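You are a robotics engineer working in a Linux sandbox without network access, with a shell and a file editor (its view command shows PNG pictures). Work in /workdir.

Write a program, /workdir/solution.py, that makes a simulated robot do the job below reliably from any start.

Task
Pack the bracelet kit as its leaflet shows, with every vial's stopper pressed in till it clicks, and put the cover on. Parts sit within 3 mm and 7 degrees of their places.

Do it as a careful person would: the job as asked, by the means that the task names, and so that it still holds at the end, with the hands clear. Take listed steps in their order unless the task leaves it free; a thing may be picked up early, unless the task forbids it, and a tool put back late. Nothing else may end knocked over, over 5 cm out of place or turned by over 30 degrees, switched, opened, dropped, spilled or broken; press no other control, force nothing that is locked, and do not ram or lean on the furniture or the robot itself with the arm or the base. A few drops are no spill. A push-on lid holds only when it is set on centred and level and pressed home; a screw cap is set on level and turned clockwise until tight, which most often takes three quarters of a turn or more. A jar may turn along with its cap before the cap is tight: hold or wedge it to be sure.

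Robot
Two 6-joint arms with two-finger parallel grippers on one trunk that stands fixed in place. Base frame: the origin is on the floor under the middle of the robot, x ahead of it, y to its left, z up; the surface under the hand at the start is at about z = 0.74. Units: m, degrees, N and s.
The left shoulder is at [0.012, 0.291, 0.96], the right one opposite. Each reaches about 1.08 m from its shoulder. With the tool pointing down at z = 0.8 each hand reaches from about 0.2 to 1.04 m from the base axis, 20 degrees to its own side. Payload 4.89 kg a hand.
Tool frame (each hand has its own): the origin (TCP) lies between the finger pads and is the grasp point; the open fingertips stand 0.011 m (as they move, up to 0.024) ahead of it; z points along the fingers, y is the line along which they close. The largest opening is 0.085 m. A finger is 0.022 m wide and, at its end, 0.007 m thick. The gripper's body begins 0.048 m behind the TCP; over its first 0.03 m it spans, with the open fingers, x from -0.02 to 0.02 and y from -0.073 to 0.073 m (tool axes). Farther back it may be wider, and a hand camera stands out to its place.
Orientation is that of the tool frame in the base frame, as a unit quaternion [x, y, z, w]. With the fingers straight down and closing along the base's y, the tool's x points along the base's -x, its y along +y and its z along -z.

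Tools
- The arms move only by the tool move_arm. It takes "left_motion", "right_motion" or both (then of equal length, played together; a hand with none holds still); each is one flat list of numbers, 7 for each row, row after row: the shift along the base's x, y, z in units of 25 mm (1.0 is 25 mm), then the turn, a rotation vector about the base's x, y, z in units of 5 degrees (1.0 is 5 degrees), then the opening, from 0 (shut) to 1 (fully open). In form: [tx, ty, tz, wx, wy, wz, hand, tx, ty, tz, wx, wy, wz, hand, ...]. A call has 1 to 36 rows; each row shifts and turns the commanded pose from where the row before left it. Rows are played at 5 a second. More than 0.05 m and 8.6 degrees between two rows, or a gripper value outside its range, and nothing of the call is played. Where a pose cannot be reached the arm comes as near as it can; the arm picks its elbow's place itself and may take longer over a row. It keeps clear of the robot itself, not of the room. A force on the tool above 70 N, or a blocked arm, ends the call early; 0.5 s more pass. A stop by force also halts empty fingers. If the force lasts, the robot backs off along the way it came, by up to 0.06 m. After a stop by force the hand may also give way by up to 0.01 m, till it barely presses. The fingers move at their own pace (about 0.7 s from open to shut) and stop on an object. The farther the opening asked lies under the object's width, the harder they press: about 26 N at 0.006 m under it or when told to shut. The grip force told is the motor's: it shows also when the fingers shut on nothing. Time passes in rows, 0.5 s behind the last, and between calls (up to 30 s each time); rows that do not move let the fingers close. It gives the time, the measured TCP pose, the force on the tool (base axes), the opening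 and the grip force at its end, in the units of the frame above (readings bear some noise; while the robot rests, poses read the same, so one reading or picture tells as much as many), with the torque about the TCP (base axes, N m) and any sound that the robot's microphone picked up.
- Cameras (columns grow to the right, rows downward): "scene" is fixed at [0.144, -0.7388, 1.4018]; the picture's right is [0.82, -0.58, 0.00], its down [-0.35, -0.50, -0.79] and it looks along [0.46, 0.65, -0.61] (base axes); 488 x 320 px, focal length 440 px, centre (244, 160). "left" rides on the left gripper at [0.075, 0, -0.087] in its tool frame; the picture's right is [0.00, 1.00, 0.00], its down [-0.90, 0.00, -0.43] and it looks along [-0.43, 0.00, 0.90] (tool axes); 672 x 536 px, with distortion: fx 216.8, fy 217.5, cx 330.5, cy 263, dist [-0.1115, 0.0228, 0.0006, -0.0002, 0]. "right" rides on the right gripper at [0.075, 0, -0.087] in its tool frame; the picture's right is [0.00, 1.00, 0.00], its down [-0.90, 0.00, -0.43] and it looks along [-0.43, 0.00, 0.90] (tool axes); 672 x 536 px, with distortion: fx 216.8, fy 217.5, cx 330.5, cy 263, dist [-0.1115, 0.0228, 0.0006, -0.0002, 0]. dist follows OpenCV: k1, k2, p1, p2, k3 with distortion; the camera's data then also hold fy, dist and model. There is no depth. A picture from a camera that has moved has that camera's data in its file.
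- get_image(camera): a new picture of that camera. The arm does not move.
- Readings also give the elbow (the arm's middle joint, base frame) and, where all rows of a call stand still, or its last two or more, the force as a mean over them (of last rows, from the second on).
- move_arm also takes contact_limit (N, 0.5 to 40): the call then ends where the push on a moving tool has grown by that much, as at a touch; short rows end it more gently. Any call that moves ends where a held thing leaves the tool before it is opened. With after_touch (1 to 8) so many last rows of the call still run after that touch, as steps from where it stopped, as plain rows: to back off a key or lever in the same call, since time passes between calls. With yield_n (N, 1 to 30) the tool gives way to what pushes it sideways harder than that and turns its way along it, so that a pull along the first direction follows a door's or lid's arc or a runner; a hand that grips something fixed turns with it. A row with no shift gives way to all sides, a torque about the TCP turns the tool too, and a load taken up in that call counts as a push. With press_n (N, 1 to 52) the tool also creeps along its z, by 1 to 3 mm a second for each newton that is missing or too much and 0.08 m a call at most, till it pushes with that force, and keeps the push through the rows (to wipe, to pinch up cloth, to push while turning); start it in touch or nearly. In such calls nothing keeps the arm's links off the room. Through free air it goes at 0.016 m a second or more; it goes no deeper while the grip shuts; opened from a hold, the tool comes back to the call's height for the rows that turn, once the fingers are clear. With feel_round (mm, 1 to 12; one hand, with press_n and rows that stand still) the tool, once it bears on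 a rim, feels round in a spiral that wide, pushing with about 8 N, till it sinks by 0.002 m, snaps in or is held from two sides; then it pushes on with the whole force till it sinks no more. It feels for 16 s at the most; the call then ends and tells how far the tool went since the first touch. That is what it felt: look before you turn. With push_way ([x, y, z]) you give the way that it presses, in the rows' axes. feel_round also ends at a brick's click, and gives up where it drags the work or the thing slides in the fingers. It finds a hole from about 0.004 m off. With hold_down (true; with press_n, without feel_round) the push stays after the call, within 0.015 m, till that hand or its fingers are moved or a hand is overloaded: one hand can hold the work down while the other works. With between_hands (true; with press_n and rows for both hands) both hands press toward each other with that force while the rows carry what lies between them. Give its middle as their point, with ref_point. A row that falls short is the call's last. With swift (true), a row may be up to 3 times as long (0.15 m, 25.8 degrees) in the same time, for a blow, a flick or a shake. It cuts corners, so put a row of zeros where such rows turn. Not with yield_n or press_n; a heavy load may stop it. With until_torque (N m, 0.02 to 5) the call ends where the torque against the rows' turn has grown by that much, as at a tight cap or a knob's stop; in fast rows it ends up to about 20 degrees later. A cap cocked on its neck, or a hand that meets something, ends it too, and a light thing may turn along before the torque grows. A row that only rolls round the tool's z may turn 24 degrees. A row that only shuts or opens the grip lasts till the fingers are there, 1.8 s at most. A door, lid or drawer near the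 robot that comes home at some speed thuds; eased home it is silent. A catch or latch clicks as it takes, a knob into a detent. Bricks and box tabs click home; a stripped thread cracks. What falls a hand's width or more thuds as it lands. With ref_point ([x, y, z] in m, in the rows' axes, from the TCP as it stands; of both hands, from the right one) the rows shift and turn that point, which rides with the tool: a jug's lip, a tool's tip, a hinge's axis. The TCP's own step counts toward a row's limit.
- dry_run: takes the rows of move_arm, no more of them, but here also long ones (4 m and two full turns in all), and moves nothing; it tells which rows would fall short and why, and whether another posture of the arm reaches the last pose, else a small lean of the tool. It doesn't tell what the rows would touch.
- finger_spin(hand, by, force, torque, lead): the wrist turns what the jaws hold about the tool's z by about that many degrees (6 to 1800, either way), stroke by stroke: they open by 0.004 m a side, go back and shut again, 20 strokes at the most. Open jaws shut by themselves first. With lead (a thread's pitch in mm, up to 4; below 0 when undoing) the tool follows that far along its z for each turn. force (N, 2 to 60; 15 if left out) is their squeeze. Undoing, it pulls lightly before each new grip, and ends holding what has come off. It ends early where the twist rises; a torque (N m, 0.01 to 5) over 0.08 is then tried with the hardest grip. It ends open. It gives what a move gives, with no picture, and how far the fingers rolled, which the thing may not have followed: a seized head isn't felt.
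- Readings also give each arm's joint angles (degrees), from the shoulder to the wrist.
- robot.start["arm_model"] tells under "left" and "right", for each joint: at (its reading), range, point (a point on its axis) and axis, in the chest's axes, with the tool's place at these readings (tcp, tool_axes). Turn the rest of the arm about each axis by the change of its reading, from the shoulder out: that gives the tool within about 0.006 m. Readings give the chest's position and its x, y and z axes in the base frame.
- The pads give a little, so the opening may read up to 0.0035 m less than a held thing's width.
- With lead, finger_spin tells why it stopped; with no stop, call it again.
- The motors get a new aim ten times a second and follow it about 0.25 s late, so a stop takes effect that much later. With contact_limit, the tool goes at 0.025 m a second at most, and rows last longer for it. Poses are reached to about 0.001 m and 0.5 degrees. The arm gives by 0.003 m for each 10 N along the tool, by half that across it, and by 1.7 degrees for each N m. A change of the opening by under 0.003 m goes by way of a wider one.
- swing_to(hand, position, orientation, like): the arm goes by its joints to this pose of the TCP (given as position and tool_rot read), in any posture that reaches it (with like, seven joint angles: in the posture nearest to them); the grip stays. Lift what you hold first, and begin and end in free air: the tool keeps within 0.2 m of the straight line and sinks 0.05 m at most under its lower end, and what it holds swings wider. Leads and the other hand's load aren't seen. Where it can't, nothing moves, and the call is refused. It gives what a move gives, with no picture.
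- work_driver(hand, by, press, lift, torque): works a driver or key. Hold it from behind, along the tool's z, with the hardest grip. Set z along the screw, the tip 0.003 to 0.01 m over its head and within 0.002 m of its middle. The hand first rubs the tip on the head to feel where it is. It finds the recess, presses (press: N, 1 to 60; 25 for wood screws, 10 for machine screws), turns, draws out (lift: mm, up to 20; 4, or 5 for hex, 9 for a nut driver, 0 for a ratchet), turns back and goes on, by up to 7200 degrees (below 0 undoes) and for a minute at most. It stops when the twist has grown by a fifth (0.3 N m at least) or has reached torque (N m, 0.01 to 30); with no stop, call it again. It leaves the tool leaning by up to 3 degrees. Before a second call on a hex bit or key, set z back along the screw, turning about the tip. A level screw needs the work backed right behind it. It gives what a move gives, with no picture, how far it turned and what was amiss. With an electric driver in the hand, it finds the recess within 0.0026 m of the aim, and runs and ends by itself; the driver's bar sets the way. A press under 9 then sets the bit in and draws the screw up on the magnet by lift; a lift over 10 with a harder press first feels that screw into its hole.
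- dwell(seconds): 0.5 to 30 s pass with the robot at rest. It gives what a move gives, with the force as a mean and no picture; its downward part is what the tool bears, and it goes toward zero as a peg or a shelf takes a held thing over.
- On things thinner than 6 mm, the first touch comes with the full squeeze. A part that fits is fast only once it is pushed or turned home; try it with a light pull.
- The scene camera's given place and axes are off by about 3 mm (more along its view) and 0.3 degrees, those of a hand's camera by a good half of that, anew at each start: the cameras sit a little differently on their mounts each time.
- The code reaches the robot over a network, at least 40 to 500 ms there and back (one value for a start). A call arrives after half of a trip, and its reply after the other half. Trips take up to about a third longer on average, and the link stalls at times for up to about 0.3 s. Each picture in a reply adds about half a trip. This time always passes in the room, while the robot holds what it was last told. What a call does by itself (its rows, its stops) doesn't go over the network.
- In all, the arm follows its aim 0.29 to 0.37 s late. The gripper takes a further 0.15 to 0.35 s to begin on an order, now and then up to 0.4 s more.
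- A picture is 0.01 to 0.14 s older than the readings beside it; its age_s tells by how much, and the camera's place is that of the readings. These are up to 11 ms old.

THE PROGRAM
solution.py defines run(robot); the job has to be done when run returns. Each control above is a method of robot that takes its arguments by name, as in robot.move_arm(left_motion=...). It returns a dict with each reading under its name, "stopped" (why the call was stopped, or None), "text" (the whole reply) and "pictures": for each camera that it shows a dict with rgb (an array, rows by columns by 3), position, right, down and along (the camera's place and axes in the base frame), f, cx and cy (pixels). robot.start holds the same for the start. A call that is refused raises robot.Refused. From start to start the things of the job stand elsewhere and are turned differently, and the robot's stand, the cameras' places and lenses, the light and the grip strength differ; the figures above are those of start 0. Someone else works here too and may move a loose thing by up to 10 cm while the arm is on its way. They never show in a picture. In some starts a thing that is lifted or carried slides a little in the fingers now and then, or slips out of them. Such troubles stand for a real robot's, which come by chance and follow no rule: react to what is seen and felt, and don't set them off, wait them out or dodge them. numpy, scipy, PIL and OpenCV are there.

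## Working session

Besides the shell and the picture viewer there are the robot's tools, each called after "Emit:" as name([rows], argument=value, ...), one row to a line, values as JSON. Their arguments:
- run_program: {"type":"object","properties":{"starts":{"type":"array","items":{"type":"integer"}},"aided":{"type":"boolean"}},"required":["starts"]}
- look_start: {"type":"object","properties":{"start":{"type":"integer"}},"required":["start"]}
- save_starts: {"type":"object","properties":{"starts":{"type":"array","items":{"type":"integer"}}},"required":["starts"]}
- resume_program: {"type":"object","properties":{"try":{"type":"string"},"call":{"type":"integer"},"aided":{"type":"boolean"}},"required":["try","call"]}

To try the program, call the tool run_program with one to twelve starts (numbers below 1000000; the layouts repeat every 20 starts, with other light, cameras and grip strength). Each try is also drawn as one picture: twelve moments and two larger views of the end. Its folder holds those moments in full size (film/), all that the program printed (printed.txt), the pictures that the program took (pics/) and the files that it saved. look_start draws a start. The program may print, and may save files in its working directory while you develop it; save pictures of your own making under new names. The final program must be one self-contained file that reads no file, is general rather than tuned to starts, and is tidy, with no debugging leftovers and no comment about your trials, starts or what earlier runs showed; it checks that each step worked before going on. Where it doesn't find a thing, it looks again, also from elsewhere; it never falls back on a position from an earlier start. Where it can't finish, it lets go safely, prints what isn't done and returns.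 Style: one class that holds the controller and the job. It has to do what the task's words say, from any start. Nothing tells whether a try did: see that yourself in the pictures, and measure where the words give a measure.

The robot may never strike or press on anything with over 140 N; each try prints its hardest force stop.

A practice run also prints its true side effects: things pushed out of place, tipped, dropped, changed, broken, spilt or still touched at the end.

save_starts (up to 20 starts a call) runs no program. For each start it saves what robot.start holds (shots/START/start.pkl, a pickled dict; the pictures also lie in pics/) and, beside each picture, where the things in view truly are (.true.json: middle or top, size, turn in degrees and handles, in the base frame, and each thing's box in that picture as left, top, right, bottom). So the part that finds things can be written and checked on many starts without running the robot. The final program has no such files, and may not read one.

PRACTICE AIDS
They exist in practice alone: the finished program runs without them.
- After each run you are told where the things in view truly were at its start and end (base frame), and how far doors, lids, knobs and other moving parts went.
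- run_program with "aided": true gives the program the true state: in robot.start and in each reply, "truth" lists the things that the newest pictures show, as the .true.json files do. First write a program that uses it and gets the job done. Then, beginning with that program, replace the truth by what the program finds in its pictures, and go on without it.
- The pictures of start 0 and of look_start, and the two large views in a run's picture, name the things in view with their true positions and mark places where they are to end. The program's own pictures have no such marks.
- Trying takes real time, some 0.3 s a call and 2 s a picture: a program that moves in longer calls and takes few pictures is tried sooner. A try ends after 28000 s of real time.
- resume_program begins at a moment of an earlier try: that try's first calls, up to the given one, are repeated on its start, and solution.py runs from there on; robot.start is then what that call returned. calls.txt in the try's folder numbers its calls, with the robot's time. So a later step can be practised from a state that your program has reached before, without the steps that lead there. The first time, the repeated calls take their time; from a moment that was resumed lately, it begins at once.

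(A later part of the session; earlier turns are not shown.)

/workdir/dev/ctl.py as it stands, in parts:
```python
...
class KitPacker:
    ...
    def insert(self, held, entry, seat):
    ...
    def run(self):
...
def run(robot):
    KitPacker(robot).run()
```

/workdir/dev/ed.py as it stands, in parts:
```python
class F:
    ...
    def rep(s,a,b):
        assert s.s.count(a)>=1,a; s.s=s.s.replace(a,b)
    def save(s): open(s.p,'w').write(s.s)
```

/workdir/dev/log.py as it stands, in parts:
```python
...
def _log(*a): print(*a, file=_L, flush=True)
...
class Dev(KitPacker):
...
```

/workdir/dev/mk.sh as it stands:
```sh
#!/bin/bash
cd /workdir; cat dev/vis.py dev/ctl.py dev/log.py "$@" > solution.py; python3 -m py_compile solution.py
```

```bash
cd /workdir && cat dev/ctl.py
```

```text
def pose_at(xy, z, yaw, pitch=0.0):
    """A pose of the TCP: its place, its heading, and how far the fingers lean toward that."""
    return np.array([xy[0], xy[1], z, yaw, pitch])


def heading(yaw):
    return np.array([np.cos(yaw), np.sin(yaw)])


def orientation(pose):
    return Rotation.from_euler("yz", [np.pi - pose[4], pose[3]])


def pose_of(position, tool):
    _, across, along = tool.as_matrix().T
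    yaw = np.arctan2(-across[0], across[1])
    return np.r_[position, yaw, np.arctan2(along[:2] @ heading(yaw), -along[2])]


def outline_posts(pose, half, top):
    """A rectangle's outline as a row of upright posts (x, y, radius, top)."""
    tips = half * np.array([(1, 1), (1, -1), (-1, -1), (-1, 1)])
    xy = to_base(pose, np.linspace(tips, np.roll(tips, 1, 0), 40, endpoint=False).reshape(-1, 2))
    return np.c_[xy, np.full((len(xy), 2), (MM, top))]


def clearance(pose, opening, posts):
    """The least gap between the upright hand at this pose and the posts."""
    local = (posts[:, :2] - pose[:2]) @ turn2(pose[3]) * (-1, 1)
    gap = 1.0
    for low, high in (*hand_boxes(opening), CAMERA_BOX):
        tall = posts[:, 3] > pose[2] - high[2] - 2 * MM
        outside = np.maximum(np.maximum(low[:2] - local, local - high[:2]), 0)
        gap = np.min((np.linalg.norm(outside, axis=1) - posts[:, 2])[tall], initial=gap)
    return gap


class KitPacker:
    """Drives the two arms and packs the kit, one part at a time."""

    def __init__(self, robot):
        self.robot = robot
        self.reading = robot.start
        self.arms = {hand: SimpleNamespace(
            axis=np.array(robot.start["arm_model"][hand]["point"][0][:2]),
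            aim=self.position(hand), turn=self.tool(hand), doubt=0.3, opening=FULL_OPENING,
            mount=np.zeros(6), gain=np.ones(3)) for hand in HANDS}
        self.at_work = set(HANDS)
        self.tray = self.cover = None
        self.loose = []
        self.packed = {hole: [] for hole in HOLES}
        self.heard = ""

    # Moving and sensing

    def position(self, hand):
        return np.array(self.reading[f"{hand}_position"])

    def tool(self, hand):
        return Rotation.from_quat(self.reading[f"{hand}_tool_rot"])

    def width(self, hand):
        return self.reading[f"{hand}_gripper_width"]

    def aimed(self, hand):
        return pose_of(self.arms[hand].aim, self.arms[hand].turn)

    def play(self, hand, path, opening=None, **limits):
        """Plays a row for each pose (None stands still); returns why it was stopped, if it was."""
        arm = self.arms[hand]
        if opening is not None:
            arm.opening, path = opening, [None, *path]
        for first in range(0, len(path), 36):
            rows = []
            for pose in path[first:first + 36]:
                shift, turn = np.zeros((2, 3))
                if pose is not None:
                    shift = np.round(pose[:3] - arm.aim, 4)
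                    turn = (orientation(pose) * arm.turn.inv()).as_rotvec(degrees=True)
                    arm.aim, arm.turn = arm.aim + shift, orientation(pose)
                rows += [*(shift / 0.025), *(turn / 5), arm.opening / FULL_OPENING]
            self.reading = self.robot.move_arm(**{f"{hand}_motion": [float(x) for x in rows]}, **limits)
            self.heard += "".join(line for line in self.reading["text"].splitlines()
                                  if line.startswith("heard"))
            if self.reading["stopped"]:
                return self.reading["stopped"]
        return None

    def lose_track(self, hand):
        """After a stop the robot takes about the measured pose for the commanded one."""
        arm = self.arms[hand]
        arm.aim, arm.turn, arm.doubt = self.position(hand), self.tool(hand), 20.0

    def track(self, hand):
        """Rows start from the commanded pose, so each resting reading refines where that lies."""
        arm = self.arms[hand]
        shift = self.position(hand) - arm.aim
        turn = (self.tool(hand) * arm.turn.inv()).as_rotvec()
        off = max(np.linalg.norm(shift) / MM, np.degrees(np.linalg.norm(turn)) / 0.4)
        if off > 3.5:
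            arm.doubt = 20.0
        weight = arm.doubt / (1 + arm.doubt)
        arm.aim, arm.turn = arm.aim + weight * shift, Rotation.from_rotvec(weight * turn) * arm.turn
        arm.doubt = weight + 0.002
        return weight * off < 0.8

    def go(self, hand, *stops, opening=None):
        """Moves through free air, easing into each stop; True if the hand arrived."""
        for _ in range(3):
            last, path = self.aimed(hand), []
            for stop in stops:
                way = stop - last
                rows = 3 + int(max(np.linalg.norm(way[:3]) / 0.028, np.degrees(np.hypot(*way[3:])) / 5))
                path += [last + way * np.sin(np.pi / 2 * (row + 1) / rows) ** 2 for row in range(rows)]
                last = stop
            if self.play(hand, path, opening):
                self.lose_track(hand)
                return False
            if self.track(hand):
                return True
            stops, opening = stops[-1:], None
        return False

    def lower(self, hand, z, force=5):
        """Goes straight down to z, or until the tool meets something; True if it got there."""
        start, end = self.aimed(hand), self.aimed(hand)
        end[2] = z
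        path = np.linspace(start, end, 2 + int(abs(start[2] - z) / (4 * MM)))[1:]
        if self.play(hand, list(path), contact_limit=force):
            self.arms[hand].aim[2] = self.position(hand)[2]
        return self.position(hand)[2] < z + 2.5 * MM

    def above(self, hand, z=TRAVEL):
        """The pose straight over the hand, at z or higher."""
        pose = self.aimed(hand)
        pose[2] = max(pose[2], z)
        return pose

    def travel(self, hand, pose, opening=None):
        """Rises, crosses over everything on the table, and comes down to the pose."""
        for other in self.at_work - {hand}:
            self.park(other)
        self.at_work.add(hand)
        start, end = self.above(hand), pose.copy()
        end[2] = max(end[2], TRAVEL)
        stops = [start] * bool(start[2] > self.arms[hand].aim[2] + 2 * MM) + [end]
        return self.go(hand, *stops, *[pose] * bool(pose[2] < end[2]), opening=opening)

    def park(self, hand):
        self.go(hand, self.above(hand, 0.96), pose_at(PARK[hand], 1.05, 0))
        self.at_work.discard(hand)

    def look(self, hand, picture=None):
        picture = picture or self.robot.get_image(camera=hand)["pictures"][hand]
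        view = make_view(picture, self.position(hand), self.tool(hand), self.width(hand))
        view.gain = self.arms[hand].gain
        return remounted(view, self.arms[hand].mount)

    def look_from(self, hand, xy, z, yaw=0.0, opening=None):
        """A view with the TCP at height z and the camera over xy, or as near as it reaches."""
        axis = self.arms[hand].axis
        out = xy + CAMERA_BEHIND * heading(yaw) - axis
        out *= min(1, (REACH - 0.3 * max(z - TRAVEL, 0)) / np.linalg.norm(out))
        self.travel(hand, pose_at(axis + out, z, yaw), opening)
        return self.look(hand)

    # What stands where

    def hole(self, name):
        return to_base(self.tray, HOLES[name])

    def stack_top(self, name):
        """The height at which the next part comes to rest in this hole."""
        return TABLE + HOLE_FLOOR + sum(KINDS[k].height - KINDS[k].plug for k in self.packed[name])

    def packed_posts(self, but=None):
        return [(*self.hole(name), KINDS[kinds[0]].radius, self.stack_top(name))
                for name, kinds in self.packed.items() if kinds and name != but]

    def posts(self, but=None):
        """Everything that the hand must keep clear of, but for one loose part or one hole."""
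        posts = [(*p.xy, KINDS[p.kind].radius, TABLE + KINDS[p.kind].height)
                 for p in self.loose if p is not but]
        posts += self.packed_posts(but) + [*outline_posts(self.tray, TRAY_HALF, TABLE + TRAY_TOP)]
        if self.cover is not None:
            posts += [*outline_posts(self.cover, COVER_HALF, TABLE + COVER_TOP),
                      (*self.cover[:2], KNOB_RADIUS, TABLE + KNOB_TOP)]
        return np.array(posts)

    def best_yaw(self, xy, z, opening, posts, liked=0.0):
        """The heading that leaves the hand the most room there, and that room."""
        posts = posts[np.linalg.norm(posts[:, :2] - xy, axis=1) < 0.15].reshape(-1, 4)
        options = [(yaw, clearance(pose_at(xy, z, yaw), opening, posts))
                   for yaw in np.radians(np.arange(-100, 101, 5))]
        return max(options, key=lambda o: min(o[1], 8 * MM) - 0.4 * MM * abs(o[0] - liked))

    def stretch(self, hand, *places):
        return max(np.linalg.norm(xy - self.arms[hand].axis) for xy in places)

    def hand_for(self, *places):
        return min(HANDS, key=lambda hand: self.stretch(hand, *places))

    def find_tray(self):
        """Finds the tray in the first pictures, or else from other places over the table."""
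        views = [self.look(hand, self.robot.start["pictures"][hand]) for hand in HANDS]
        places = [(x, y) for y in (0.1, -0.1) for x in (0.5, 0.38, 0.62)]
        while True:
            pose, score = max((spot_tray(v, TABLE, *WORK_AREA) for v in views), key=lambda s: s[1])
            if score > 0.45:
                self.tray = pose
                return
            if not places:
                raise RuntimeError("the tray was not found")
            place = np.array(places.pop(0))
            views = [self.look_from(self.hand_for(place), place, 1.0)]

    def refit_tray(self, view):
        """Brings the tray's pose up to date from this view; True if the tray was seen well."""
        known = self.tray
        for guess in range(2):
            if guess:
                self.tray = spot_tray(view, TABLE, known[:2], (0.12, 0.12))[0]
                if self.tray is None:
                    break
            for reaches in ((3, 2), (1.5, 1)):
                solids = [cylinder((x, y), radius, TABLE + TRAY_TOP, top)
                          for x, y, radius, top in self.packed_posts()]
                self.tray, edges = fit_tray(masked(view, solids), self.tray, TABLE, reaches)
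            if edges >= 110:
                return True
        self.tray = known
        return False

    def calibrate(self, hand):
        """Measures how this hand's camera sits, from four views of the tray; returns them."""
        arm = self.arms[hand]
        for _ in range(3):
            arm.mount, views = np.zeros(6), []
            for yaw, offset in ((80, (-0.03, 0)), (0, (-0.025, 0.05)), (0, (-0.025, -0.05)), (-80, (-0.03, 0))):
                yaw = np.radians(yaw)
                views.append(self.look_from(hand, self.tray[:2] + turn2(yaw) @ offset, TRAVEL, yaw))
                if len(views) == 1:
                    self.refit_tray(views[0])
            pose, mount, misfit = fit_mount(views, self.tray, TABLE)
            views = [remounted(view, mount) for view in views]
            fits = [fit_tray(view, pose, TABLE, (1,)) for view in views]
            if misfit < 0.3 and all(n > 150 and np.linalg.norm(p[:2] - pose[:2]) < 0.6 * MM for p, n in fits):
                self.tray, arm.mount, arm.gain = pose, mount, colour_gain(views, pose, TABLE)
                return
        raise RuntimeError(f"the {hand} camera could not be measured against the tray")

    def survey(self, attempt=0):
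        """Looks over the whole work area and lists the loose parts and the cover anew."""
        views = []
        shift = np.array([0.05, 0.04]) * [(0, 0), (1, 1), (-1, -1), (1, -1), (-1, 1)][attempt % 5]
        for hand in sorted(HANDS, key=lambda h: h not in self.at_work):
            side = 1 if hand == "left" else -1
            for x, y in ((-0.095, 0.08), (-0.095, 0.26), (0.075, 0.26), (0.075, 0.08)):
                xy = np.array([self.tray[0] + x, self.tray[1] + side * y]) + shift
                views.append(self.look_from(hand, xy, 0.96, opening=FULL_OPENING))
        self.refit_tray(views[4])
        self.note_cover([views[3], views[7]], self.tray[:2], (0.3, 0.4))
        self.loose = self.spot_parts(views, self.tray[:2], (0.32, 0.46), 0.4)
        vials = [part for part in self.loose if part.kind == "vial"]
        colours = [colour for colour in BEAD_HUE if not self.packed[colour]]
        misfits = np.array([[hue_misfit(bead_hue(views, v.xy, TABLE), c) for c in colours] for v in vials])
        for i, j in zip(*linear_sum_assignment(np.minimum(misfits.reshape(len(vials), len(colours)), 3))):
            if misfits[i, j] < min(2.5, misfits[i].min() + 0.5):
                vials[i].colour = colours[j]

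    def spot_parts(self, views, middle, half, least):
        """The parts that stand on the table in a region, best first."""
        solids = [cylinder((x, y), radius, TABLE + TRAY_TOP, top) for x, y, radius, top in self.packed_posts()]
        return [part for part in find_parts([masked(view, solids) for view in views], TABLE, middle, half)
                if part.score > least and not covers(self.tray, TRAY_HALF, part.xy)
                and not (self.cover is not None and covers(self.cover, COVER_HALF, part.xy))]

    def note_cover(self, views, middle, half):
        spots = [(view, *spot_cover(view, TABLE, middle, half)) for view in views]
        for view, pose, score in sorted(spots, key=lambda s: -s[2]):
            if score > 0.55:
                pose, shares = fit_cover(view, pose, TABLE + COVER_TOP)
                if shares.mean() > 0.55:
                    self.cover = pose
                    return True
        return False

    # Picking and placing

    def pick(self, hand, part):
        """Takes a standing part; returns how it sits in the hand, or None."""
        kind = KINDS[part.kind]
        top = TABLE + kind.height
        z = top - kind.grip + fingertips(2 * kind.radius)
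        for second_look in (False, True):
            opening = 2 * kind.radius + 12 * MM
            yaw, _ = self.best_yaw(part.xy, z, opening, self.posts(part))
            view = self.look_from(hand, part.xy - 0.05 * heading(yaw), TRAVEL, yaw, opening)
            if not self.recognise(view, part):
                return None
            yaw, room = self.best_yaw(part.xy, z, opening, self.posts(part), yaw)
            if room < 3 * MM:
                opening -= 6 * MM
                yaw, room = self.best_yaw(part.xy, z, opening, self.posts(part), yaw)
            self.go(hand, pose_at(part.xy, TRAVEL, yaw), pose_at(part.xy, z + kind.grip + 0.03, yaw),
                    opening=opening)
            if not self.lower(hand, z):
                continue
            xy, share = fit_top(self.look(hand), part.kind, part.xy, top)
            if share > 0.4 and np.linalg.norm(xy - part.xy) < 1.5 * MM:
                part.xy = (part.xy + xy) / 2
            elif not second_look:
                continue
            held = SimpleNamespace(hand=hand, kind=part.kind, below=self.position(hand)[2] - TABLE,
                                   ahead=(part.xy - self.position(hand)[:2]) @ heading(yaw))
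            self.play(hand, [], opening=0.0)
            if self.holds(held):
                self.loose.remove(part)
                return held
            self.play(hand, [], opening=opening)
        return None

    def recognise(self, view, part):
        """Checks that the part is still there and notes what stands round it now."""
        self.note_cover([view], part.xy, (0.17, 0.17))
        xy, share = fit_top(view, part.kind, part.xy, TABLE + KINDS[part.kind].height, (4, 2.5, 1.2))
        if share < 0.45:
            return False
        part.xy = xy
        for seen in self.spot_parts([view], part.xy, (0.09, 0.09), 0.5):
            if all(np.linalg.norm(seen.xy - known.xy) > 0.02 for known in self.loose):
                self.loose.append(seen)
        return True

    def holds(self, held):
        return abs(self.width(held.hand) - 2 * KINDS[held.kind].radius) < 2.5 * MM

    def place(self, held, name):
        """Brings a held part to its hole and seats it; True if it is home and let go."""
        hand, kind = held.hand, KINDS[held.kind]
        opening = 2 * kind.radius + 5 * MM
        seat = self.stack_top(name) - kind.plug + held.below
        entry = max(self.stack_top(name), TABLE + TRAY_TOP) + held.below
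        yaw, _ = self.best_yaw(self.hole(name), seat, opening, self.posts(name), self.aimed(hand)[3])
        lookout = (self.hole(name) + self.tray[:2]) / 2
        for _ in range(3):
            view = self.look_from(hand, lookout, TRAVEL, yaw)
            if not self.holds(held):
                return False
            at = self.position(hand)
            if not self.refit_tray(masked(view, [cylinder(at[:2], kind.radius, at[2] - held.below,
                                                          at[2] - held.below + kind.height)])):
                continue
            xy = self.target(view, name) - held.ahead * heading(yaw)
            self.go(hand, pose_at(xy, TRAVEL, yaw), pose_at(xy, entry + 0.012, yaw))
            if self.holds(held) and self.insert(held, entry, seat):
                self.play(hand, [], opening=opening)
                self.packed[name].append(held.kind)
                view = self.look_from(hand, lookout, TRAVEL, yaw)
                return self.sits(view, name)
        raise RuntimeError(f"the {held.kind} would not go in")

    def target(self, view, name):
        """The middle of an empty hole, or of the top of what stands in it."""
        xy = self.hole(name)
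        if self.packed[name]:
            seen, share = fit_top(view, self.packed[name][-1], xy, self.stack_top(name))
            if share > 0.5 and np.linalg.norm(seen - xy) < 1.5 * MM:
                return seen
        return xy

    def insert(self, held, entry, seat):
        hand, self.heard = held.hand, ""

        def home():
            if held.kind == "stopper":
                return "snap" in self.heard
            return self.position(hand)[2] < seat + 2 * MM

        self.lower(hand, seat - 1.5 * MM, force=6)
        if not home() and held.kind != "tin":
            self.play(hand, [None] * 10, press_n=10, feel_round=3)
            self.lose_track(hand)
        return home()

    def sits(self, view, name):
        """Whether the last part put in this hole shows there, at its height."""
        self.refit_tray(view)
        xy, share = fit_top(view, self.packed[name][-1], self.hole(name), self.stack_top(name))
        return share > 0.25 and np.linalg.norm(xy - self.hole(name)) < 2.5 * MM

    def choose(self, kind, name):
        """The loose part to put in this hole; stoppers are shared out so that all are in reach."""
        parts = [p for p in self.loose if p.kind == kind and (kind != "vial" or p.colour == name)]
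        if kind != "stopper" or not parts:
            return parts[0] if parts else None
        holes = [name] + [c for c in BEAD_HUE if c != name and self.packed[c] == ["vial"]]
        holes = [self.hole(c) for c in holes[:len(parts)]]
        cost = [[self.stretch(self.hand_for(p.xy, xy), p.xy, xy) ** 12 for p in parts[:len(holes)]]
                for xy in holes]
        return parts[linear_sum_assignment(cost)[1][0]]

    def pack(self, kind, name):
        """Finds a part of this kind (for a vial, of the hole's colour) and puts it in its place."""
        for attempt in range(6):
            part = self.choose(kind, name)
            held = part and self.pick(self.hand_for(part.xy, self.hole(name)), part)
            if held:
                if self.place(held, name):
                    return
                raise RuntimeError(f"the {kind} for the {name} hole is not in its place")
            self.survey(attempt)
        raise RuntimeError(f"no {kind} for the {name} hole was found")

    # The cover

    def cover_yaw(self, pose):
        """The heading that puts the camera over a long side of the tray or the cover."""
        return pose[2] % np.pi - np.pi / 2

    def pick_cover(self):
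        hand, top = self.hand_for(self.cover[:2], self.tray[:2]), TABLE + COVER_TOP
        opening = 2 * KNOB_RADIUS + 16 * MM
        view = self.look_from(hand, self.cover[:2], 0.93, self.cover_yaw(self.cover), opening)
        if not self.note_cover([view], self.cover[:2], (0.12, 0.12)):
            return None
        yaw, z = self.cover_yaw(self.cover), top + 4 * MM + fingertips(0)
        self.go(hand, pose_at(self.cover[:2], 0.93, yaw), pose_at(self.cover[:2], z + 0.04, yaw))
        if not self.lower(hand, z):
            return None
        pose, shares = fit_cover(self.look(hand), self.cover, top)
        if shares.mean() < 0.5 or np.linalg.norm(pose[:2] - self.position(hand)[:2]) > 3 * MM:
            return None
        self.play(hand, [], opening=0.0)
        if abs(self.width(hand) - 2 * KNOB_RADIUS) > 2.5 * MM:
            self.play(hand, [], opening=opening)
            return None
        return SimpleNamespace(hand=hand, below=self.position(hand)[2] - TABLE)

    def place_cover(self, held):
        hand = held.hand
        carry, seat = TABLE + KNOB_TOP + held.below + 0.005, TABLE + PLATE_TOP + held.below
        for _ in range(4):
            yaw = self.cover_yaw(self.tray)
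            self.go(hand, self.above(hand, carry))
            view = self.look_from(hand, self.tray[:2] + 0.025 * heading(yaw), carry, yaw)
            at = pose_of(self.position(hand), self.tool(hand))
            pose, shares = fit_cover(view, np.r_[at[:2], at[3] + np.pi / 2], at[2] - held.below + COVER_TOP)
            if not self.refit_tray(view):
                continue
            offset = (pose[:2] - at[:2]) @ turn2(at[3])
            yaw = self.cover_yaw(self.tray) - (pose[2] - np.pi / 2 - at[3])
            xy = self.tray[:2] - turn2(yaw) @ offset
            self.go(hand, pose_at(xy, carry, yaw), pose_at(xy, seat + 0.065, yaw))
            self.lower(hand, seat - 1.5 * MM, force=4)
            if self.position(hand)[2] < seat + 2.5 * MM:
                break
        self.play(hand, [], opening=2 * KNOB_RADIUS + 16 * MM)
        view = self.look_from(hand, self.tray[:2], 0.93, yaw)
        pose, shares = fit_cover(view, self.tray, TABLE + PLATE_TOP + COVER_TOP)
        return shares.mean() > 0.7 and np.linalg.norm(pose[:2] - self.tray[:2]) < 3 * MM

    def close_kit(self):
        for attempt in range(5):
            held = self.pick_cover() if self.cover is not None else None
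            if held:
                if self.place_cover(held):
                    return
                raise RuntimeError("the cover is not home")
            self.survey(attempt)
        raise RuntimeError("the cover was not found")

    # The job

    def run(self):
        try:
            self.find_tray()
            for hand in HANDS:
                self.calibrate(hand)
            self.survey()
            for kind, name in STEPS:
                self.pack(kind, name)
            self.close_kit()
            print("The kit is packed and covered.")
        except RuntimeError as trouble:
            print(f"Not done: {trouble}.")
        for hand in list(self.at_work):
            self.park(hand)


def run(robot):
    KitPacker(robot).run()
```

```bash
cd /workdir && cat dev/log.py dev/ed.py dev/data.py dev/m.py dev/leaf.py
```

```text
# ---- dev logging (not part of the final file) ----
import pickle, time, traceback
np.set_printoptions(precision=2, suppress=True, linewidth=200)
_L = open('log.txt', 'w'); _P = []
def _log(*a): print(*a, file=_L, flush=True)
def _f(x):
    if isinstance(x, np.ndarray) and x.size < 12: return str((x * 1000).round(1))
    if isinstance(x, (tuple, list)) and len(x) < 8: return '(' + ','.join(_f(y) for y in x) + ')'
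    if isinstance(x, SimpleNamespace): return 'view' if hasattr(x, 'rgb') else '{' + ' '.join(f'{k}={_f(v)}' for k, v in vars(x).items()) + '}'
    if isinstance(x, (float, np.floating)): return '%.4f' % x
    return str(x)[:60].replace('\n', ' ')
def _wrapf(name):
    g = globals()[name]
    def w(*a, **k):
        r = g(*a, **k); _log('      ', name, _f(a[1:]), '->', _f(r)); return r
    globals()[name] = w
for _n in ('fit_top', 'fit_cover', 'fit_tray', 'spot_tray', 'fit_mount'): _wrapf(_n)
class Dev(KitPacker):
    calls = feels = 0
    def __init__(s, robot):
        class R:
            Refused = robot.Refused; start = robot.start
            def __getattr__(_, n):
                def f(**k):
                    r = getattr(robot, n)(**k); s.calls += 1; s.truth = r.get('truth') if n == 'get_image' else None; return r
                return f
        super().__init__(R())
    def play(s, hand, stops, opening=None, **k):
        r = super().play(hand, stops, opening, **k); R = s.reading
        extra = [l[:170] for l in R['text'].split('\n') if not l.startswith(('left', 'right', 'chest', 't:'))]
        _log('    #%d t%.0f' % (s.calls, R['t']), hand, _f(s.position(hand)), 'err', _f(s.position(hand) - s.arms[hand].aim), 'rot', np.degrees((s.tool(hand) * s.arms[hand].turn.inv()).as_rotvec()), 'yaw %.0f' % np.degrees(s.aimed(hand)[3]), 'F', R[hand + '_force'], 'M', R[hand + '_moment'], 'w', s.width(hand), k or '', extra or '')
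        if r and 'changed by as much' not in r and 'it sank and' not in r: print('STOP #%d' % s.calls, r[:150])
        if 'feel_round' in k: s.feels += 1
        return r
    def look(s, hand, picture=None):
        v = super().look(hand, picture); who = [f.name for f in traceback.extract_stack()[:-1] if f.name not in ('w', 'look_from', '<listcomp>')][-1]
        _P.append(dict(call=s.calls if picture is None else 0, hand=hand, who=who, mount=s.arms[hand].mount, gain=s.arms[hand].gain, tray=s.tray, packed={k: list(x) for k, x in s.packed.items()}, state={k: x for k, x in s.reading.items() if k not in ('pictures', 'text', 'arm_model')}))
        T = getattr(s, 'truth', None); _P[-1]['truth'] = T
        for t in (T['things'] if isinstance(T, dict) else T or []):
            d = s.tool(hand).inv().apply(np.array(t['centre']) - s.position(hand))
            if np.linalg.norm(d) < 0.07 and s.arms[hand].opening == 0: _log('      TRUE', t['name'], _f(d), 'tilt', t.get('tilt'))
            elif t.get('tilt', 0) > 3 and t['name'].split()[-1] in ('vial', 'stopper', 'reel', 'tin', 'cover', 'tray'): _log('      TILTED', t['name'], t['centre'], t['tilt'], t['yaw'])
        _log('    pic #%d' % s.calls, hand, who); pickle.dump(_P, open('looks.pkl', 'wb')); return v
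    def survey(s, *a):
        super().survey(*a); _log('  loose', [(p.kind, p.colour, _f(p.xy), round(float(p.score), 2)) for p in s.loose], _f(s.cover)); print('survey #%d' % s.calls, len(s.loose))
def _wrapm(name):
    g = getattr(Dev, name)
    def w(s, *a, **k):
        _log('  >', name, _f(a), '#%d' % s.calls); r = g(s, *a, **k); _log('  <', name, _f(r))
        if name in ('pick', 'place', 'insert', 'pick_cover', 'place_cover', 'sits', 'refit_tray') and not r: print('FAIL #%d' % s.calls, name, _f(a))
        return r
    setattr(Dev, name, w)
for _n in ('pack', 'pick', 'place', 'insert', 'sits', 'refit_tray', 'pick_cover', 'place_cover', 'calibrate'): _wrapm(_n)
def run(robot):
    d = Dev(robot); t0 = time.process_time(); d.run(); print('feels', d.feels, 'calls', d.calls, 'pics', len(_P), 't', d.reading['t'], 'cpu %.0f' % (time.process_time() - t0))
class F:
    def __init__(s,p): s.p=p; s.s=open(p).read()
    def cut(s,a,b,new):
        i=s.s.index(a); j=s.s.index(b,i+1) if b else len(s.s); s.s=s.s[:i]+new+s.s[j:]
    def rep(s,a,b):
        assert s.s.count(a)>=1,a; s.s=s.s.replace(a,b)
    def save(s): open(s.p,'w').write(s.s)
import sys; sys.path.insert(0,'/workdir/dev')
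from vis import *
import pickle,glob,time,json
np.set_printoptions(precision=3,suppress=True,linewidth=170)
def mv(p):
    h=p['cam']; s=p['state']
    v=make_view(p,np.array(s[h+'_position']),Rotation.from_quat(s[h+'_tool_rot']),s[h+'_gripper_width']); v.truth=p.get('truth'); return v
def load(run,i): return mv(pickle.load(open(glob.glob(f'/workdir/runs/{run}/p{i:03d}.pkl')[0],'rb')))
def startviews(s):
    d=pickle.load(open(f'/workdir/shots/{s}/start.pkl','rb'))
    return [mv({**d['pictures'][h],'cam':h,'state':d}) for h in('left','right')]
def truth(s): return json.load(open(f'/workdir/shots/{s}/pics/000_scene.true.json'))['things']
def rundir(run): return f'/workdir/runs/{run}'
def looks(run): return pickle.load(open(rundir(run)+'/looks.pkl','rb'))
def view(run,call):
    L=[l for l in looks(run) if l['call']==call][0]; h=L['hand']; f=picfile(run,call)[:-4]
    p=json.load(open(f+'.json')); p['rgb']=cv2.imread(f+'.png')[:,:,::-1]; s=L['state']
    v=remounted(make_view(p,np.array(s[h+'_position']),Rotation.from_quat(s[h+'_tool_rot']),s[h+'_gripper_width']),L['mount']); v.gain=L['gain']; v.L=L
    v.tcp=np.array(s[h+'_position']); v.tool=Rotation.from_quat(s[h+'_tool_rot']); return v

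def picfile(run,call):
    C=[l['call'] for l in looks(run) if l['call']]
    F=sorted([f for f in glob.glob(rundir(run)+'/pics/*.png') if '/000_' not in f],key=lambda f:int(f.split('/')[-1].split('_')[0]))
    return F[C.index(call)]
# m.py cols scale crop|- run:call,call ...
from data import *
cols=int(sys.argv[1]); sc=float(sys.argv[2]); crop=None if sys.argv[3]=='-' else [int(a) for a in sys.argv[3].split(',')]
ims=[]
for a in sys.argv[4:]:
    run,cs=a.split(':')
    for c in cs.split(','):
        f=picfile(run,int(c)) if c.isdigit() else f'/workdir/runs/{run}/{c}'
        im=cv2.imread(f)
        if crop: im=im[crop[1]:crop[3],crop[0]:crop[2]]
        im=cv2.resize(im,None,fx=sc,fy=sc,interpolation=cv2.INTER_CUBIC); cv2.putText(im,f"{run[9:]}:{c[:4]}",(3,14),0,0.5,(0,255,255),1); ims.append(im)
H=max(i.shape[0] for i in ims);W=max(i.shape[1] for i in ims)
out=np.zeros((-(-len(ims)//cols)*H,cols*W,3),np.uint8)
for k,im in enumerate(ims): out[k//cols*H:k//cols*H+im.shape[0],k%cols*W:k%cols*W+im.shape[1]]=im
cv2.imwrite('/workdir/v/m.png',out)
_c = Dev.calibrate
def _cal(s, hand):
    _c(s, hand)
    if hand == s.hand_for(s.tray[:2]):
        s.travel(hand, pose_at(s.tray[:2] + (0.06, 0), 0.93, 0, 0.7)); v = s.look(hand); cv2.imwrite('leaflet.png', np.uint8(v.rgb[:, :, ::-1])); s.go(hand, pose_at(s.tray[:2], 0.95, 0))
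Dev.calibrate = _cal
```

```bash
cd /workdir
python3 - <<'E'
import sys; sys.path.insert(0,'dev')
from ed import F
f=F('dev/ctl.py'); f.rep("self.loose.remove(part)","self.loose = [p for p in self.loose if p is not part]"); f.save()
f=F('dev/log.py'); f.rep("d = Dev(robot); t0 = time.process_time(); d.run(); print(","""d = Dev(robot); t0 = time.process_time()
    try: d.run()
    except Exception: _log(traceback.format_exc()); print('CRASH', traceback.format_exc()[-300:])
    print("""); f.save()
E
dev/mk.sh; cat runs/012_start4/log.txt | sed -n '/> pack/,$p' | head -40; ls runs/012_start4; cat shots/4/pics/000_scene.true.json | head -c 2500
```

```text
  > pack (vial,red) #38
  > pick (left,{kind=vial colour=red xy=[645.7 -63.5] score=0.6954}) #38
    #39 t97 left [672.4 -62.7 901.4] err [1.7 0.8 1.4] rot [-0.    0.    0.23] yaw -0 F [-0.1, -0.2, -1.0] M [0.03, -0.03, -0.01] w 0.0334  
    pic #40 left pick
       fit_top (vial,[645.7 -63.5],0.7860,(4,2.5000,1.2000)) -> ([647.  -63.5],1.0000)
    #41 t100 left [647.3 -63.6 838.8] err [ 0.3 -0.1 -1. ] rot [-0.    0.    0.23] yaw -0 F [0.3, 0.0, -0.1] M [-0.02, 0.0, 0.01] w 0.0334  
    #42 t103 left [647.4 -63.6 794.1] err [ 0.4 -0.1  0.4] rot [-0.    0.    0.21] yaw 0 F [0.1, 0.1, 0.9] M [-0.02, -0.03, 0.02] w 0.0334 {'contact_limit': 5} 
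    pic #43 left pick
       fit_top (vial,[647.  -63.5],0.7860) -> ([647.2 -63. ],1.0000)
    #44 t104 left [647.4 -63.6 794.3] err [ 0.4 -0.1  0.6] rot [-0.    0.    0.21] yaw 0 F [0.7, 0.7, 1.0] M [0.0, 0.01, -0.02] w 0.022  
  < pick {hand=left kind=vial below=0.0541 ahead=-0.0003}
  > place ({hand=left kind=vial below=0.0541 ahead=-0.0003},red) #44
    #45 t107 left [649.3 -28.1 901. ] err [ -10.7 -159.6    1. ] rot [0.11 0.   0.23] yaw -0 F [0.6, -0.9, 1.0] M [0.11, -0.03, 0.02] w 0.0001  ['heard: thud', 'stopped in row 11 (left hand): the held thing left the tool; the commanded pose is now the measured one']
      TILTED red bead vial [0.589, -0.096, 0.751] 90 151.0
    pic #46 left place
  < place False
    #47 t114 left [ 450.2  519.1 1049.2] err [ 0.2 -0.9 -0.8] rot [-0.    0.    0.23] yaw -0 F [-0.7, 0.0, 0.2] M [0.0, -0.02, 0.0] w 0.0001  
    #48 t115 left [ 449.8  520.3 1050.2] err [-0.2  0.3  0.2] rot [ 0.    0.   -0.34] yaw -0 F [0.8, -0.3, 0.1] M [0.0, 0.02, 0.0] w 0.0001  
calls.txt
film
film.png
leaflet.png
log.txt
looks.pkl
pics
printed.txt
solution.py
{"time_s": 0.0, "things": [{"name": "kit tray", "centre": [0.575, 0.09, 0.75], "size": [0.222, 0.096, 0.02], "yaw": -90.0, "tilt": 0, "foot_top_z": [0.74, 0.76], "box": [209, 138, 257, 180]}, {"name": "red bead vial", "centre": [0.648, -0.063, 0.763], "size": [0.022, 0.022, 0.046], "yaw": 46.0, "tilt": 0, "foot_top_z": [0.74, 0.786], "box": [266, 165, 272, 178]}, {"name": "orange bead vial", "centre": [0.569, 0.245, 0.763], "size": [0.022, 0.022, 0.046], "yaw": 75.0, "tilt": 0, "foot_top_z": [0.74, 0.786], "box": [210, 128, 216, 140]}, {"name": "yellow bead vial", "centre": [0.49, -0.135, 0.763], "size": [0.022, 0.022, 0.046], "yaw": 135.0, "tilt": 0, "foot_top_z": [0.74, 0.786], "box": [237, 191, 243,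 205]}, {"name": "green bead vial", "centre": [0.475, 0.093, 0.763], "size": [0.022, 0.022, 0.046], "yaw": 15.0, "tilt": 0, "foot_top_z": [0.74, 0.786], "box": [205, 155, 211, 168]}, {"name": "teal bead vial", "centre": [0.442, 0.154, 0.763], "size": [0.022, 0.022, 0.046], "yaw": -88.0, "tilt": 0, "foot_top_z": [0.74, 0.786], "box": [190, 149, 197, 162]}, {"name": "blue bead vial", "centre": [0.736, -0.044, 0.763], "size": [0.022, 0.022, 0.046], "yaw": -127.0, "tilt": 0, "foot_top_z": [0.74, 0.786], "box": [283, 155, 290, 168]}, {"name": "purple bead vial", "centre": [0.468, 0.271, 0.763], "size": [0.022, 0.022, 0.046], "yaw": 116.0, "tilt": 0, "foot_top_z": [0.74, 0.786], "box": [185, 132, 191, 144]}, {"name": "pink bead vial", "centre": [0.535, -0.13, 0.763], "size": [0.022, 0.022, 0.046], "yaw": -95.0, "tilt": 0, "foot_top_z": [0.74, 0.786], "box": [248, 185, 254, 199]}, {"name": "black elastic reel", "centre": [0.732, -0.163, 0.755], "size": [0.032, 0.032, 0.03], "yaw": -68.0, "tilt": 0, "foot_top_z": [0.74, 0.77], "box": [299, 176, 308, 188]}, {"name": "white elastic reel", "centre": [0.442, 0.351, 0.755], "size": [0.032, 0.032, 0.03], "yaw": -172.0, "tilt": 0, "foot_top_z": [0.74, 0.77], "box": [170, 126, 179, 136]}, {"name": "clasp tin", "centre": [0.393, 0.166, 0.748], "size": [0.03, 0.03, 0.017], "yaw": 25.0, "tilt": 0, "foot_top_z": [0.74, 0.757], "box": [177, 157, 185, 164]}, {"name": "kit cover", "centre": [0.73, 0.146, 0.783], "size": [0.22, 0.094, 0.086], "yaw": -85.0, "tilt": 0, "foot_top_z": [0.74, 0.826], "box": [235, 113, 286, 158]}, {"name": "vial stopper", "centre": [0.49, 0.174, 0.748], "size": [0.022, 0.022, 0.017], "yaw": -165.0, "tilt": 0, "foot_top_z": [0.74, 0.757]}, {"name": "vial stopper", "centre": [0.63, 0.279, 0.748], "size": [0
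```

Emit:
run_program(starts=[8,9,10,11], aided=true)

```text
start 8: the program ran to its end; ended at 119 s after 45 calls; force stops 0; side effects: none; picture: runs/013_start8/film.png
truly, at the start (base frame, m): kit tray middle [0.499, -0.042, 0.75], turned 74.0 degrees; red bead vial middle [0.466, -0.188, 0.763], turned -90.0 degrees; orange bead vial middle [0.61, 0.289, 0.763], turned 92.0 degrees; yellow bead vial middle [0.484, -0.268, 0.763], turned -144.0 degrees; green bead vial middle [0.375, 0.21, 0.763], turned -22.0 degrees; teal bead vial middle [0.697, 0.204, 0.763], turned -11.0 degrees; blue bead vial middle [0.666, -0.122, 0.763], turned 164.0 degrees; purple bead vial middle [0.446, 0.133, 0.763], turned 8.0 degrees; pink bead vial middle [0.388, -0.17, 0.763], turned 137.0 degrees; black elastic reel middle [0.365, 0.029, 0.755], turned 151.0 degrees; white elastic reel middle [0.679, 0.283, 0.755], turned -55.0 degrees; clasp tin middle [0.46, 0.277, 0.748], turned 99.0 degrees; kit cover middle [0.642, 0.033, 0.783], turned -90.0 degrees; vial stopper middle [0.552, 0.273, 0.748], turned -131.0 degrees; vial stopper middle [0.551, 0.156, 0.748], turned -122.0 degrees; vial stopper middle [0.433, 0.183, 0.748], turned 86.0 degrees
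truly, at the end (base frame, m): kit tray middle [0.499, -0.042, 0.75], turned 74.0 degrees; red bead vial middle [0.515, -0.127, 0.783], turned -100.0 degrees; orange bead vial middle [0.61, 0.289, 0.763], turned 92.0 degrees; yellow bead vial middle [0.484, -0.268, 0.763], turned -144.0 degrees; green bead vial middle [0.375, 0.21, 0.763], turned -22.0 degrees; teal bead vial middle [0.697, 0.204, 0.763], turned -11.0 degrees; blue bead vial middle [0.666, -0.122, 0.763], turned 164.0 degrees; purple bead vial middle [0.446, 0.133, 0.763], turned 8.0 degrees; pink bead vial middle [0.388, -0.17, 0.763], turned 137.0 degrees; black elastic reel middle [0.365, 0.029, 0.755], turned 151.0 degrees; white elastic reel middle [0.679, 0.283, 0.755], turned -55.0 degrees; clasp tin middle [0.46, 0.277, 0.748], turned 99.0 degrees; kit cover middle [0.642, 0.033, 0.783], turned -90.0 degrees; vial stopper middle [0.552, 0.273, 0.748], turned -131.0 degrees; vial stopper middle [0.551, 0.156, 0.748], turned -122.0 degrees; vial stopper middle [0.433, 0.183, 0.748], turned 86.0 degrees
survey #35 19
STOP #43 stopped in row 13 (right hand): the held thing left the tool; the commanded pose is now the measured one
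FAIL #44 place ({hand=right kind=vial below=0.0534 ahead=-0.0005},red)
Not done: the vial for the red hole is not in its place.
feels 0 calls 45 pics 21 t 119.2 cpu 12

start 9: the program ran to its end; ended at 776 s after 313 calls; force stops 0; side effects: none; picture: runs/013_start9/film.png
truly, at the start (base frame, m): kit tray middle [0.525, 0.14, 0.75], turned -90.0 degrees; red bead vial middle [0.66, -0.179, 0.763], turned -67.0 degrees; orange bead vial middle [0.444, 0.302, 0.763], turned -166.0 degrees; yellow bead vial middle [0.573, -0.024, 0.763], turned 179.0 degrees; green bead vial middle [0.524, 0.378, 0.763], turned 39.0 degrees; teal bead vial middle [0.446, 0.176, 0.763], turned 99.0 degrees; blue bead vial middle [0.624, 0.323, 0.763], turned 40.0 degrees; purple bead vial middle [0.368, 0.358, 0.763], turned 23.0 degrees; pink bead vial middle [0.377, -0.158, 0.763], turned 144.0 degrees; black elastic reel middle [0.395, -0.005, 0.755], turned 126.0 degrees; white elastic reel middle [0.432, 0.411, 0.755], turned 15.0 degrees; clasp tin middle [0.637, 0.397, 0.748], turned 91.0 degrees; kit cover middle [0.665, 0.155, 0.783], turned -100.0 degrees; vial stopper middle [0.473, 0.346, 0.748], turned 117.0 degrees; vial stopper middle [0.678, 0.303, 0.748], turned 144.0 degrees; vial stopper middle [0.7, 0.409, 0.748], turned 179.0 degrees
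truly, at the end (base frame, m): kit tray middle [0.533, 0.144, 0.75], turned -90.0 degrees; kit cover middle [0.534, 0.145, 0.787], turned -91.0 degrees; dark stopper stand middle [0.55, -0.458, 0.766], turned -90.0 degrees; round blue stone middle [0.525, 0.532, 0.746], turned -90.0 degrees; round red stone middle [0.525, 0.588, 0.746], turned -90.0 degrees; oval teal stone middle [0.59, 0.532, 0.746], turned -20.0 degrees; square orange stone middle [0.59, 0.588, 0.746], turned -125.0 degrees; bottle stopper middle [0.665, -0.406, 0.807], turned -90.0 degrees; stopper knob middle [0.448, -0.311, 0.757], turned 90.0 degrees; pale stock block middle [0.665, -0.458, 0.766], turned -90.0 degrees; stopper knob middle [0.503, -0.311, 0.757], turned 90.0 degrees; oval purple stone middle [0.655, 0.588, 0.746], turned -50.0 degrees; bead board middle [0.53, -0.283, 0.747], turned -90.0 degrees; gold disc bead middle [0.613, -0.311, 0.754], turned -90.0 degrees; gold disc bead middle [0.448, -0.255, 0.754], turned -90.0 degrees; white ball bead middle [0.503, -0.255, 0.756], turned -90.0 degrees
survey #35 19
The kit is packed and covered.
feels 2 calls 313 pics 99 t 776.0 cpu 20

start 10: the program ran to its end; ended at 713 s after 282 calls; force stops 0; side effects: kit reel white is still touched; picture: runs/013_start10/film.png
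truly, at the start (base frame, m): kit tray middle [0.527, 0.088, 0.75], turned -86.0 degrees; red bead vial middle [0.575, -0.118, 0.763], turned -122.0 degrees; orange bead vial middle [0.634, 0.227, 0.763], turned 13.0 degrees; yellow bead vial middle [0.694, -0.161, 0.763], turned 44.0 degrees; green bead vial middle [0.455, 0.254, 0.763], turned -63.0 degrees; teal bead vial middle [0.419, 0.146, 0.763], turned 115.0 degrees; blue bead vial middle [0.622, -0.131, 0.763], turned -151.0 degrees; purple bead vial middle [0.438, 0.344, 0.763], turned 160.0 degrees; pink bead vial middle [0.419, -0.187, 0.763], turned 11.0 degrees; black elastic reel middle [0.418, 0.202, 0.755], turned 123.0 degrees; white elastic reel middle [0.685, 0.296, 0.755], turned -167.0 degrees; clasp tin middle [0.397, 0.294, 0.748], turned -117.0 degrees; kit cover middle [0.665, 0.073, 0.783], turned -95.0 degrees; vial stopper middle [0.535, 0.263, 0.748], turned -43.0 degrees; vial stopper middle [0.345, 0.163, 0.748], turned -177.0 degrees; vial stopper middle [0.487, 0.305, 0.748], turned -96.0 degrees
truly, at the end (base frame, m): kit tray middle [0.541, 0.085, 0.75], turned -91.0 degrees; red bead vial middle [0.563, 0.171, 0.768], turned -126.0 degrees; orange bead vial middle [0.563, 0.132, 0.768], turned -43.0 degrees; yellow bead vial middle [0.563, 0.094, 0.768], turned -11.0 degrees; green bead vial middle [0.562, 0.056, 0.768], turned -116.0 degrees; teal bead vial middle [0.521, 0.171, 0.768], turned 112.0 degrees; blue bead vial middle [0.521, 0.133, 0.768], turned -103.0 degrees; purple bead vial middle [0.52, 0.095, 0.768], turned -152.0 degrees; pink bead vial middle [0.52, 0.056, 0.768], turned 58.0 degrees; black elastic reel middle [0.418, 0.202, 0.755], turned 123.0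 degrees; white elastic reel middle [0.45, 0.52, 1.015], turned -169.0 degrees; clasp tin middle [0.397, 0.294, 0.748], turned -117.0 degrees; kit cover middle [0.665, 0.073, 0.783], turned -95.0 degrees; vial stopper middle [0.563, 0.132, 0.793], turned -95.0 degrees; vial stopper middle [0.52, 0.095, 0.793], turned -129.0 degrees; vial stopper middle [0.563, 0.171, 0.793], turned -99.0 degrees
survey #35 19
FAIL #268 insert ({hand=left kind=white below=0.0425 ahead=0.0004},0.8025,0.7875)
FAIL #274 insert ({hand=left kind=white below=0.0425 ahead=0.0004},0.8025,0.7875)
FAIL #280 insert ({hand=left kind=white below=0.0425 ahead=0.0004},0.8025,0.7875)
Not done: the white would not go in.
feels 6 calls 282 pics 87 t 712.8 cpu 17

start 11: the program ran to its end; ended at 152 s after 58 calls; force stops 0; side effects: none; picture: runs/013_start11/film.png
truly, at the start (base frame, m): kit tray middle [0.525, -0.035, 0.75], turned -89.0 degrees; red bead vial middle [0.388, -0.102, 0.763], turned 135.0 degrees; orange bead vial middle [0.416, 0.058, 0.763], turned -42.0 degrees; yellow bead vial middle [0.455, -0.379, 0.763], turned -79.0 degrees; green bead vial middle [0.492, 0.152, 0.763], turned 105.0 degrees; teal bead vial middle [0.542, 0.213, 0.763], turned -20.0 degrees; blue bead vial middle [0.426, -0.268, 0.763], turned -84.0 degrees; purple bead vial middle [0.569, 0.141, 0.763], turned 134.0 degrees; pink bead vial middle [0.671, -0.229, 0.763], turned 30.0 degrees; black elastic reel middle [0.619, -0.223, 0.755], turned 104.0 degrees; white elastic reel middle [0.688, 0.094, 0.755], turned 44.0 degrees; clasp tin middle [0.618, 0.167, 0.748], turned -8.0 degrees; kit cover middle [0.694, -0.063, 0.783], turned -86.0 degrees; vial stopper middle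 [0.429, 0.169, 0.748], turned 77.0 degrees; vial stopper middle [0.328, -0.123, 0.748], turned -164.0 degrees; vial stopper middle [0.421, -0.207, 0.748], turned 159.0 degrees
truly, at the end (base frame, m): kit tray middle [0.525, -0.035, 0.75], turned -89.0 degrees; red bead vial middle [0.544, 0.05, 0.768], turned 147.0 degrees; orange bead vial middle [0.487, 0.021, 0.771], turned -101.0 degrees; yellow bead vial middle [0.455, -0.379, 0.763], turned -79.0 degrees; green bead vial middle [0.492, 0.152, 0.763], turned 105.0 degrees; teal bead vial middle [0.542, 0.213, 0.763], turned -20.0 degrees; blue bead vial middle [0.426, -0.268, 0.763], turned -84.0 degrees; purple bead vial middle [0.569, 0.141, 0.763], turned 134.0 degrees; pink bead vial middle [0.671, -0.229, 0.763], turned 30.0 degrees; black elastic reel middle [0.619, -0.223, 0.755], turned 104.0 degrees; white elastic reel middle [0.688, 0.094, 0.755], turned 44.0 degrees; clasp tin middle [0.618, 0.167, 0.748], turned -8.0 degrees; kit cover middle [0.694, -0.063, 0.783], turned -86.0 degrees; vial stopper middle [0.429, 0.169, 0.748], turned 77.0 degrees; vial stopper middle [0.328, -0.123, 0.748], turned -164.0 degrees; vial stopper middle [0.421, -0.207, 0.748], turned 159.0 degrees
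survey #35 19
STOP #55 stopped in row 16 (left hand): the held thing left the tool; the commanded pose is now the measured one
FAIL #56 place ({hand=left kind=vial below=0.0542 ahead=0.0002},orange)
Not done: the vial for the orange hole is not in its place.
feels 0 calls 58 pics 25 t 152.0 cpu 12
```

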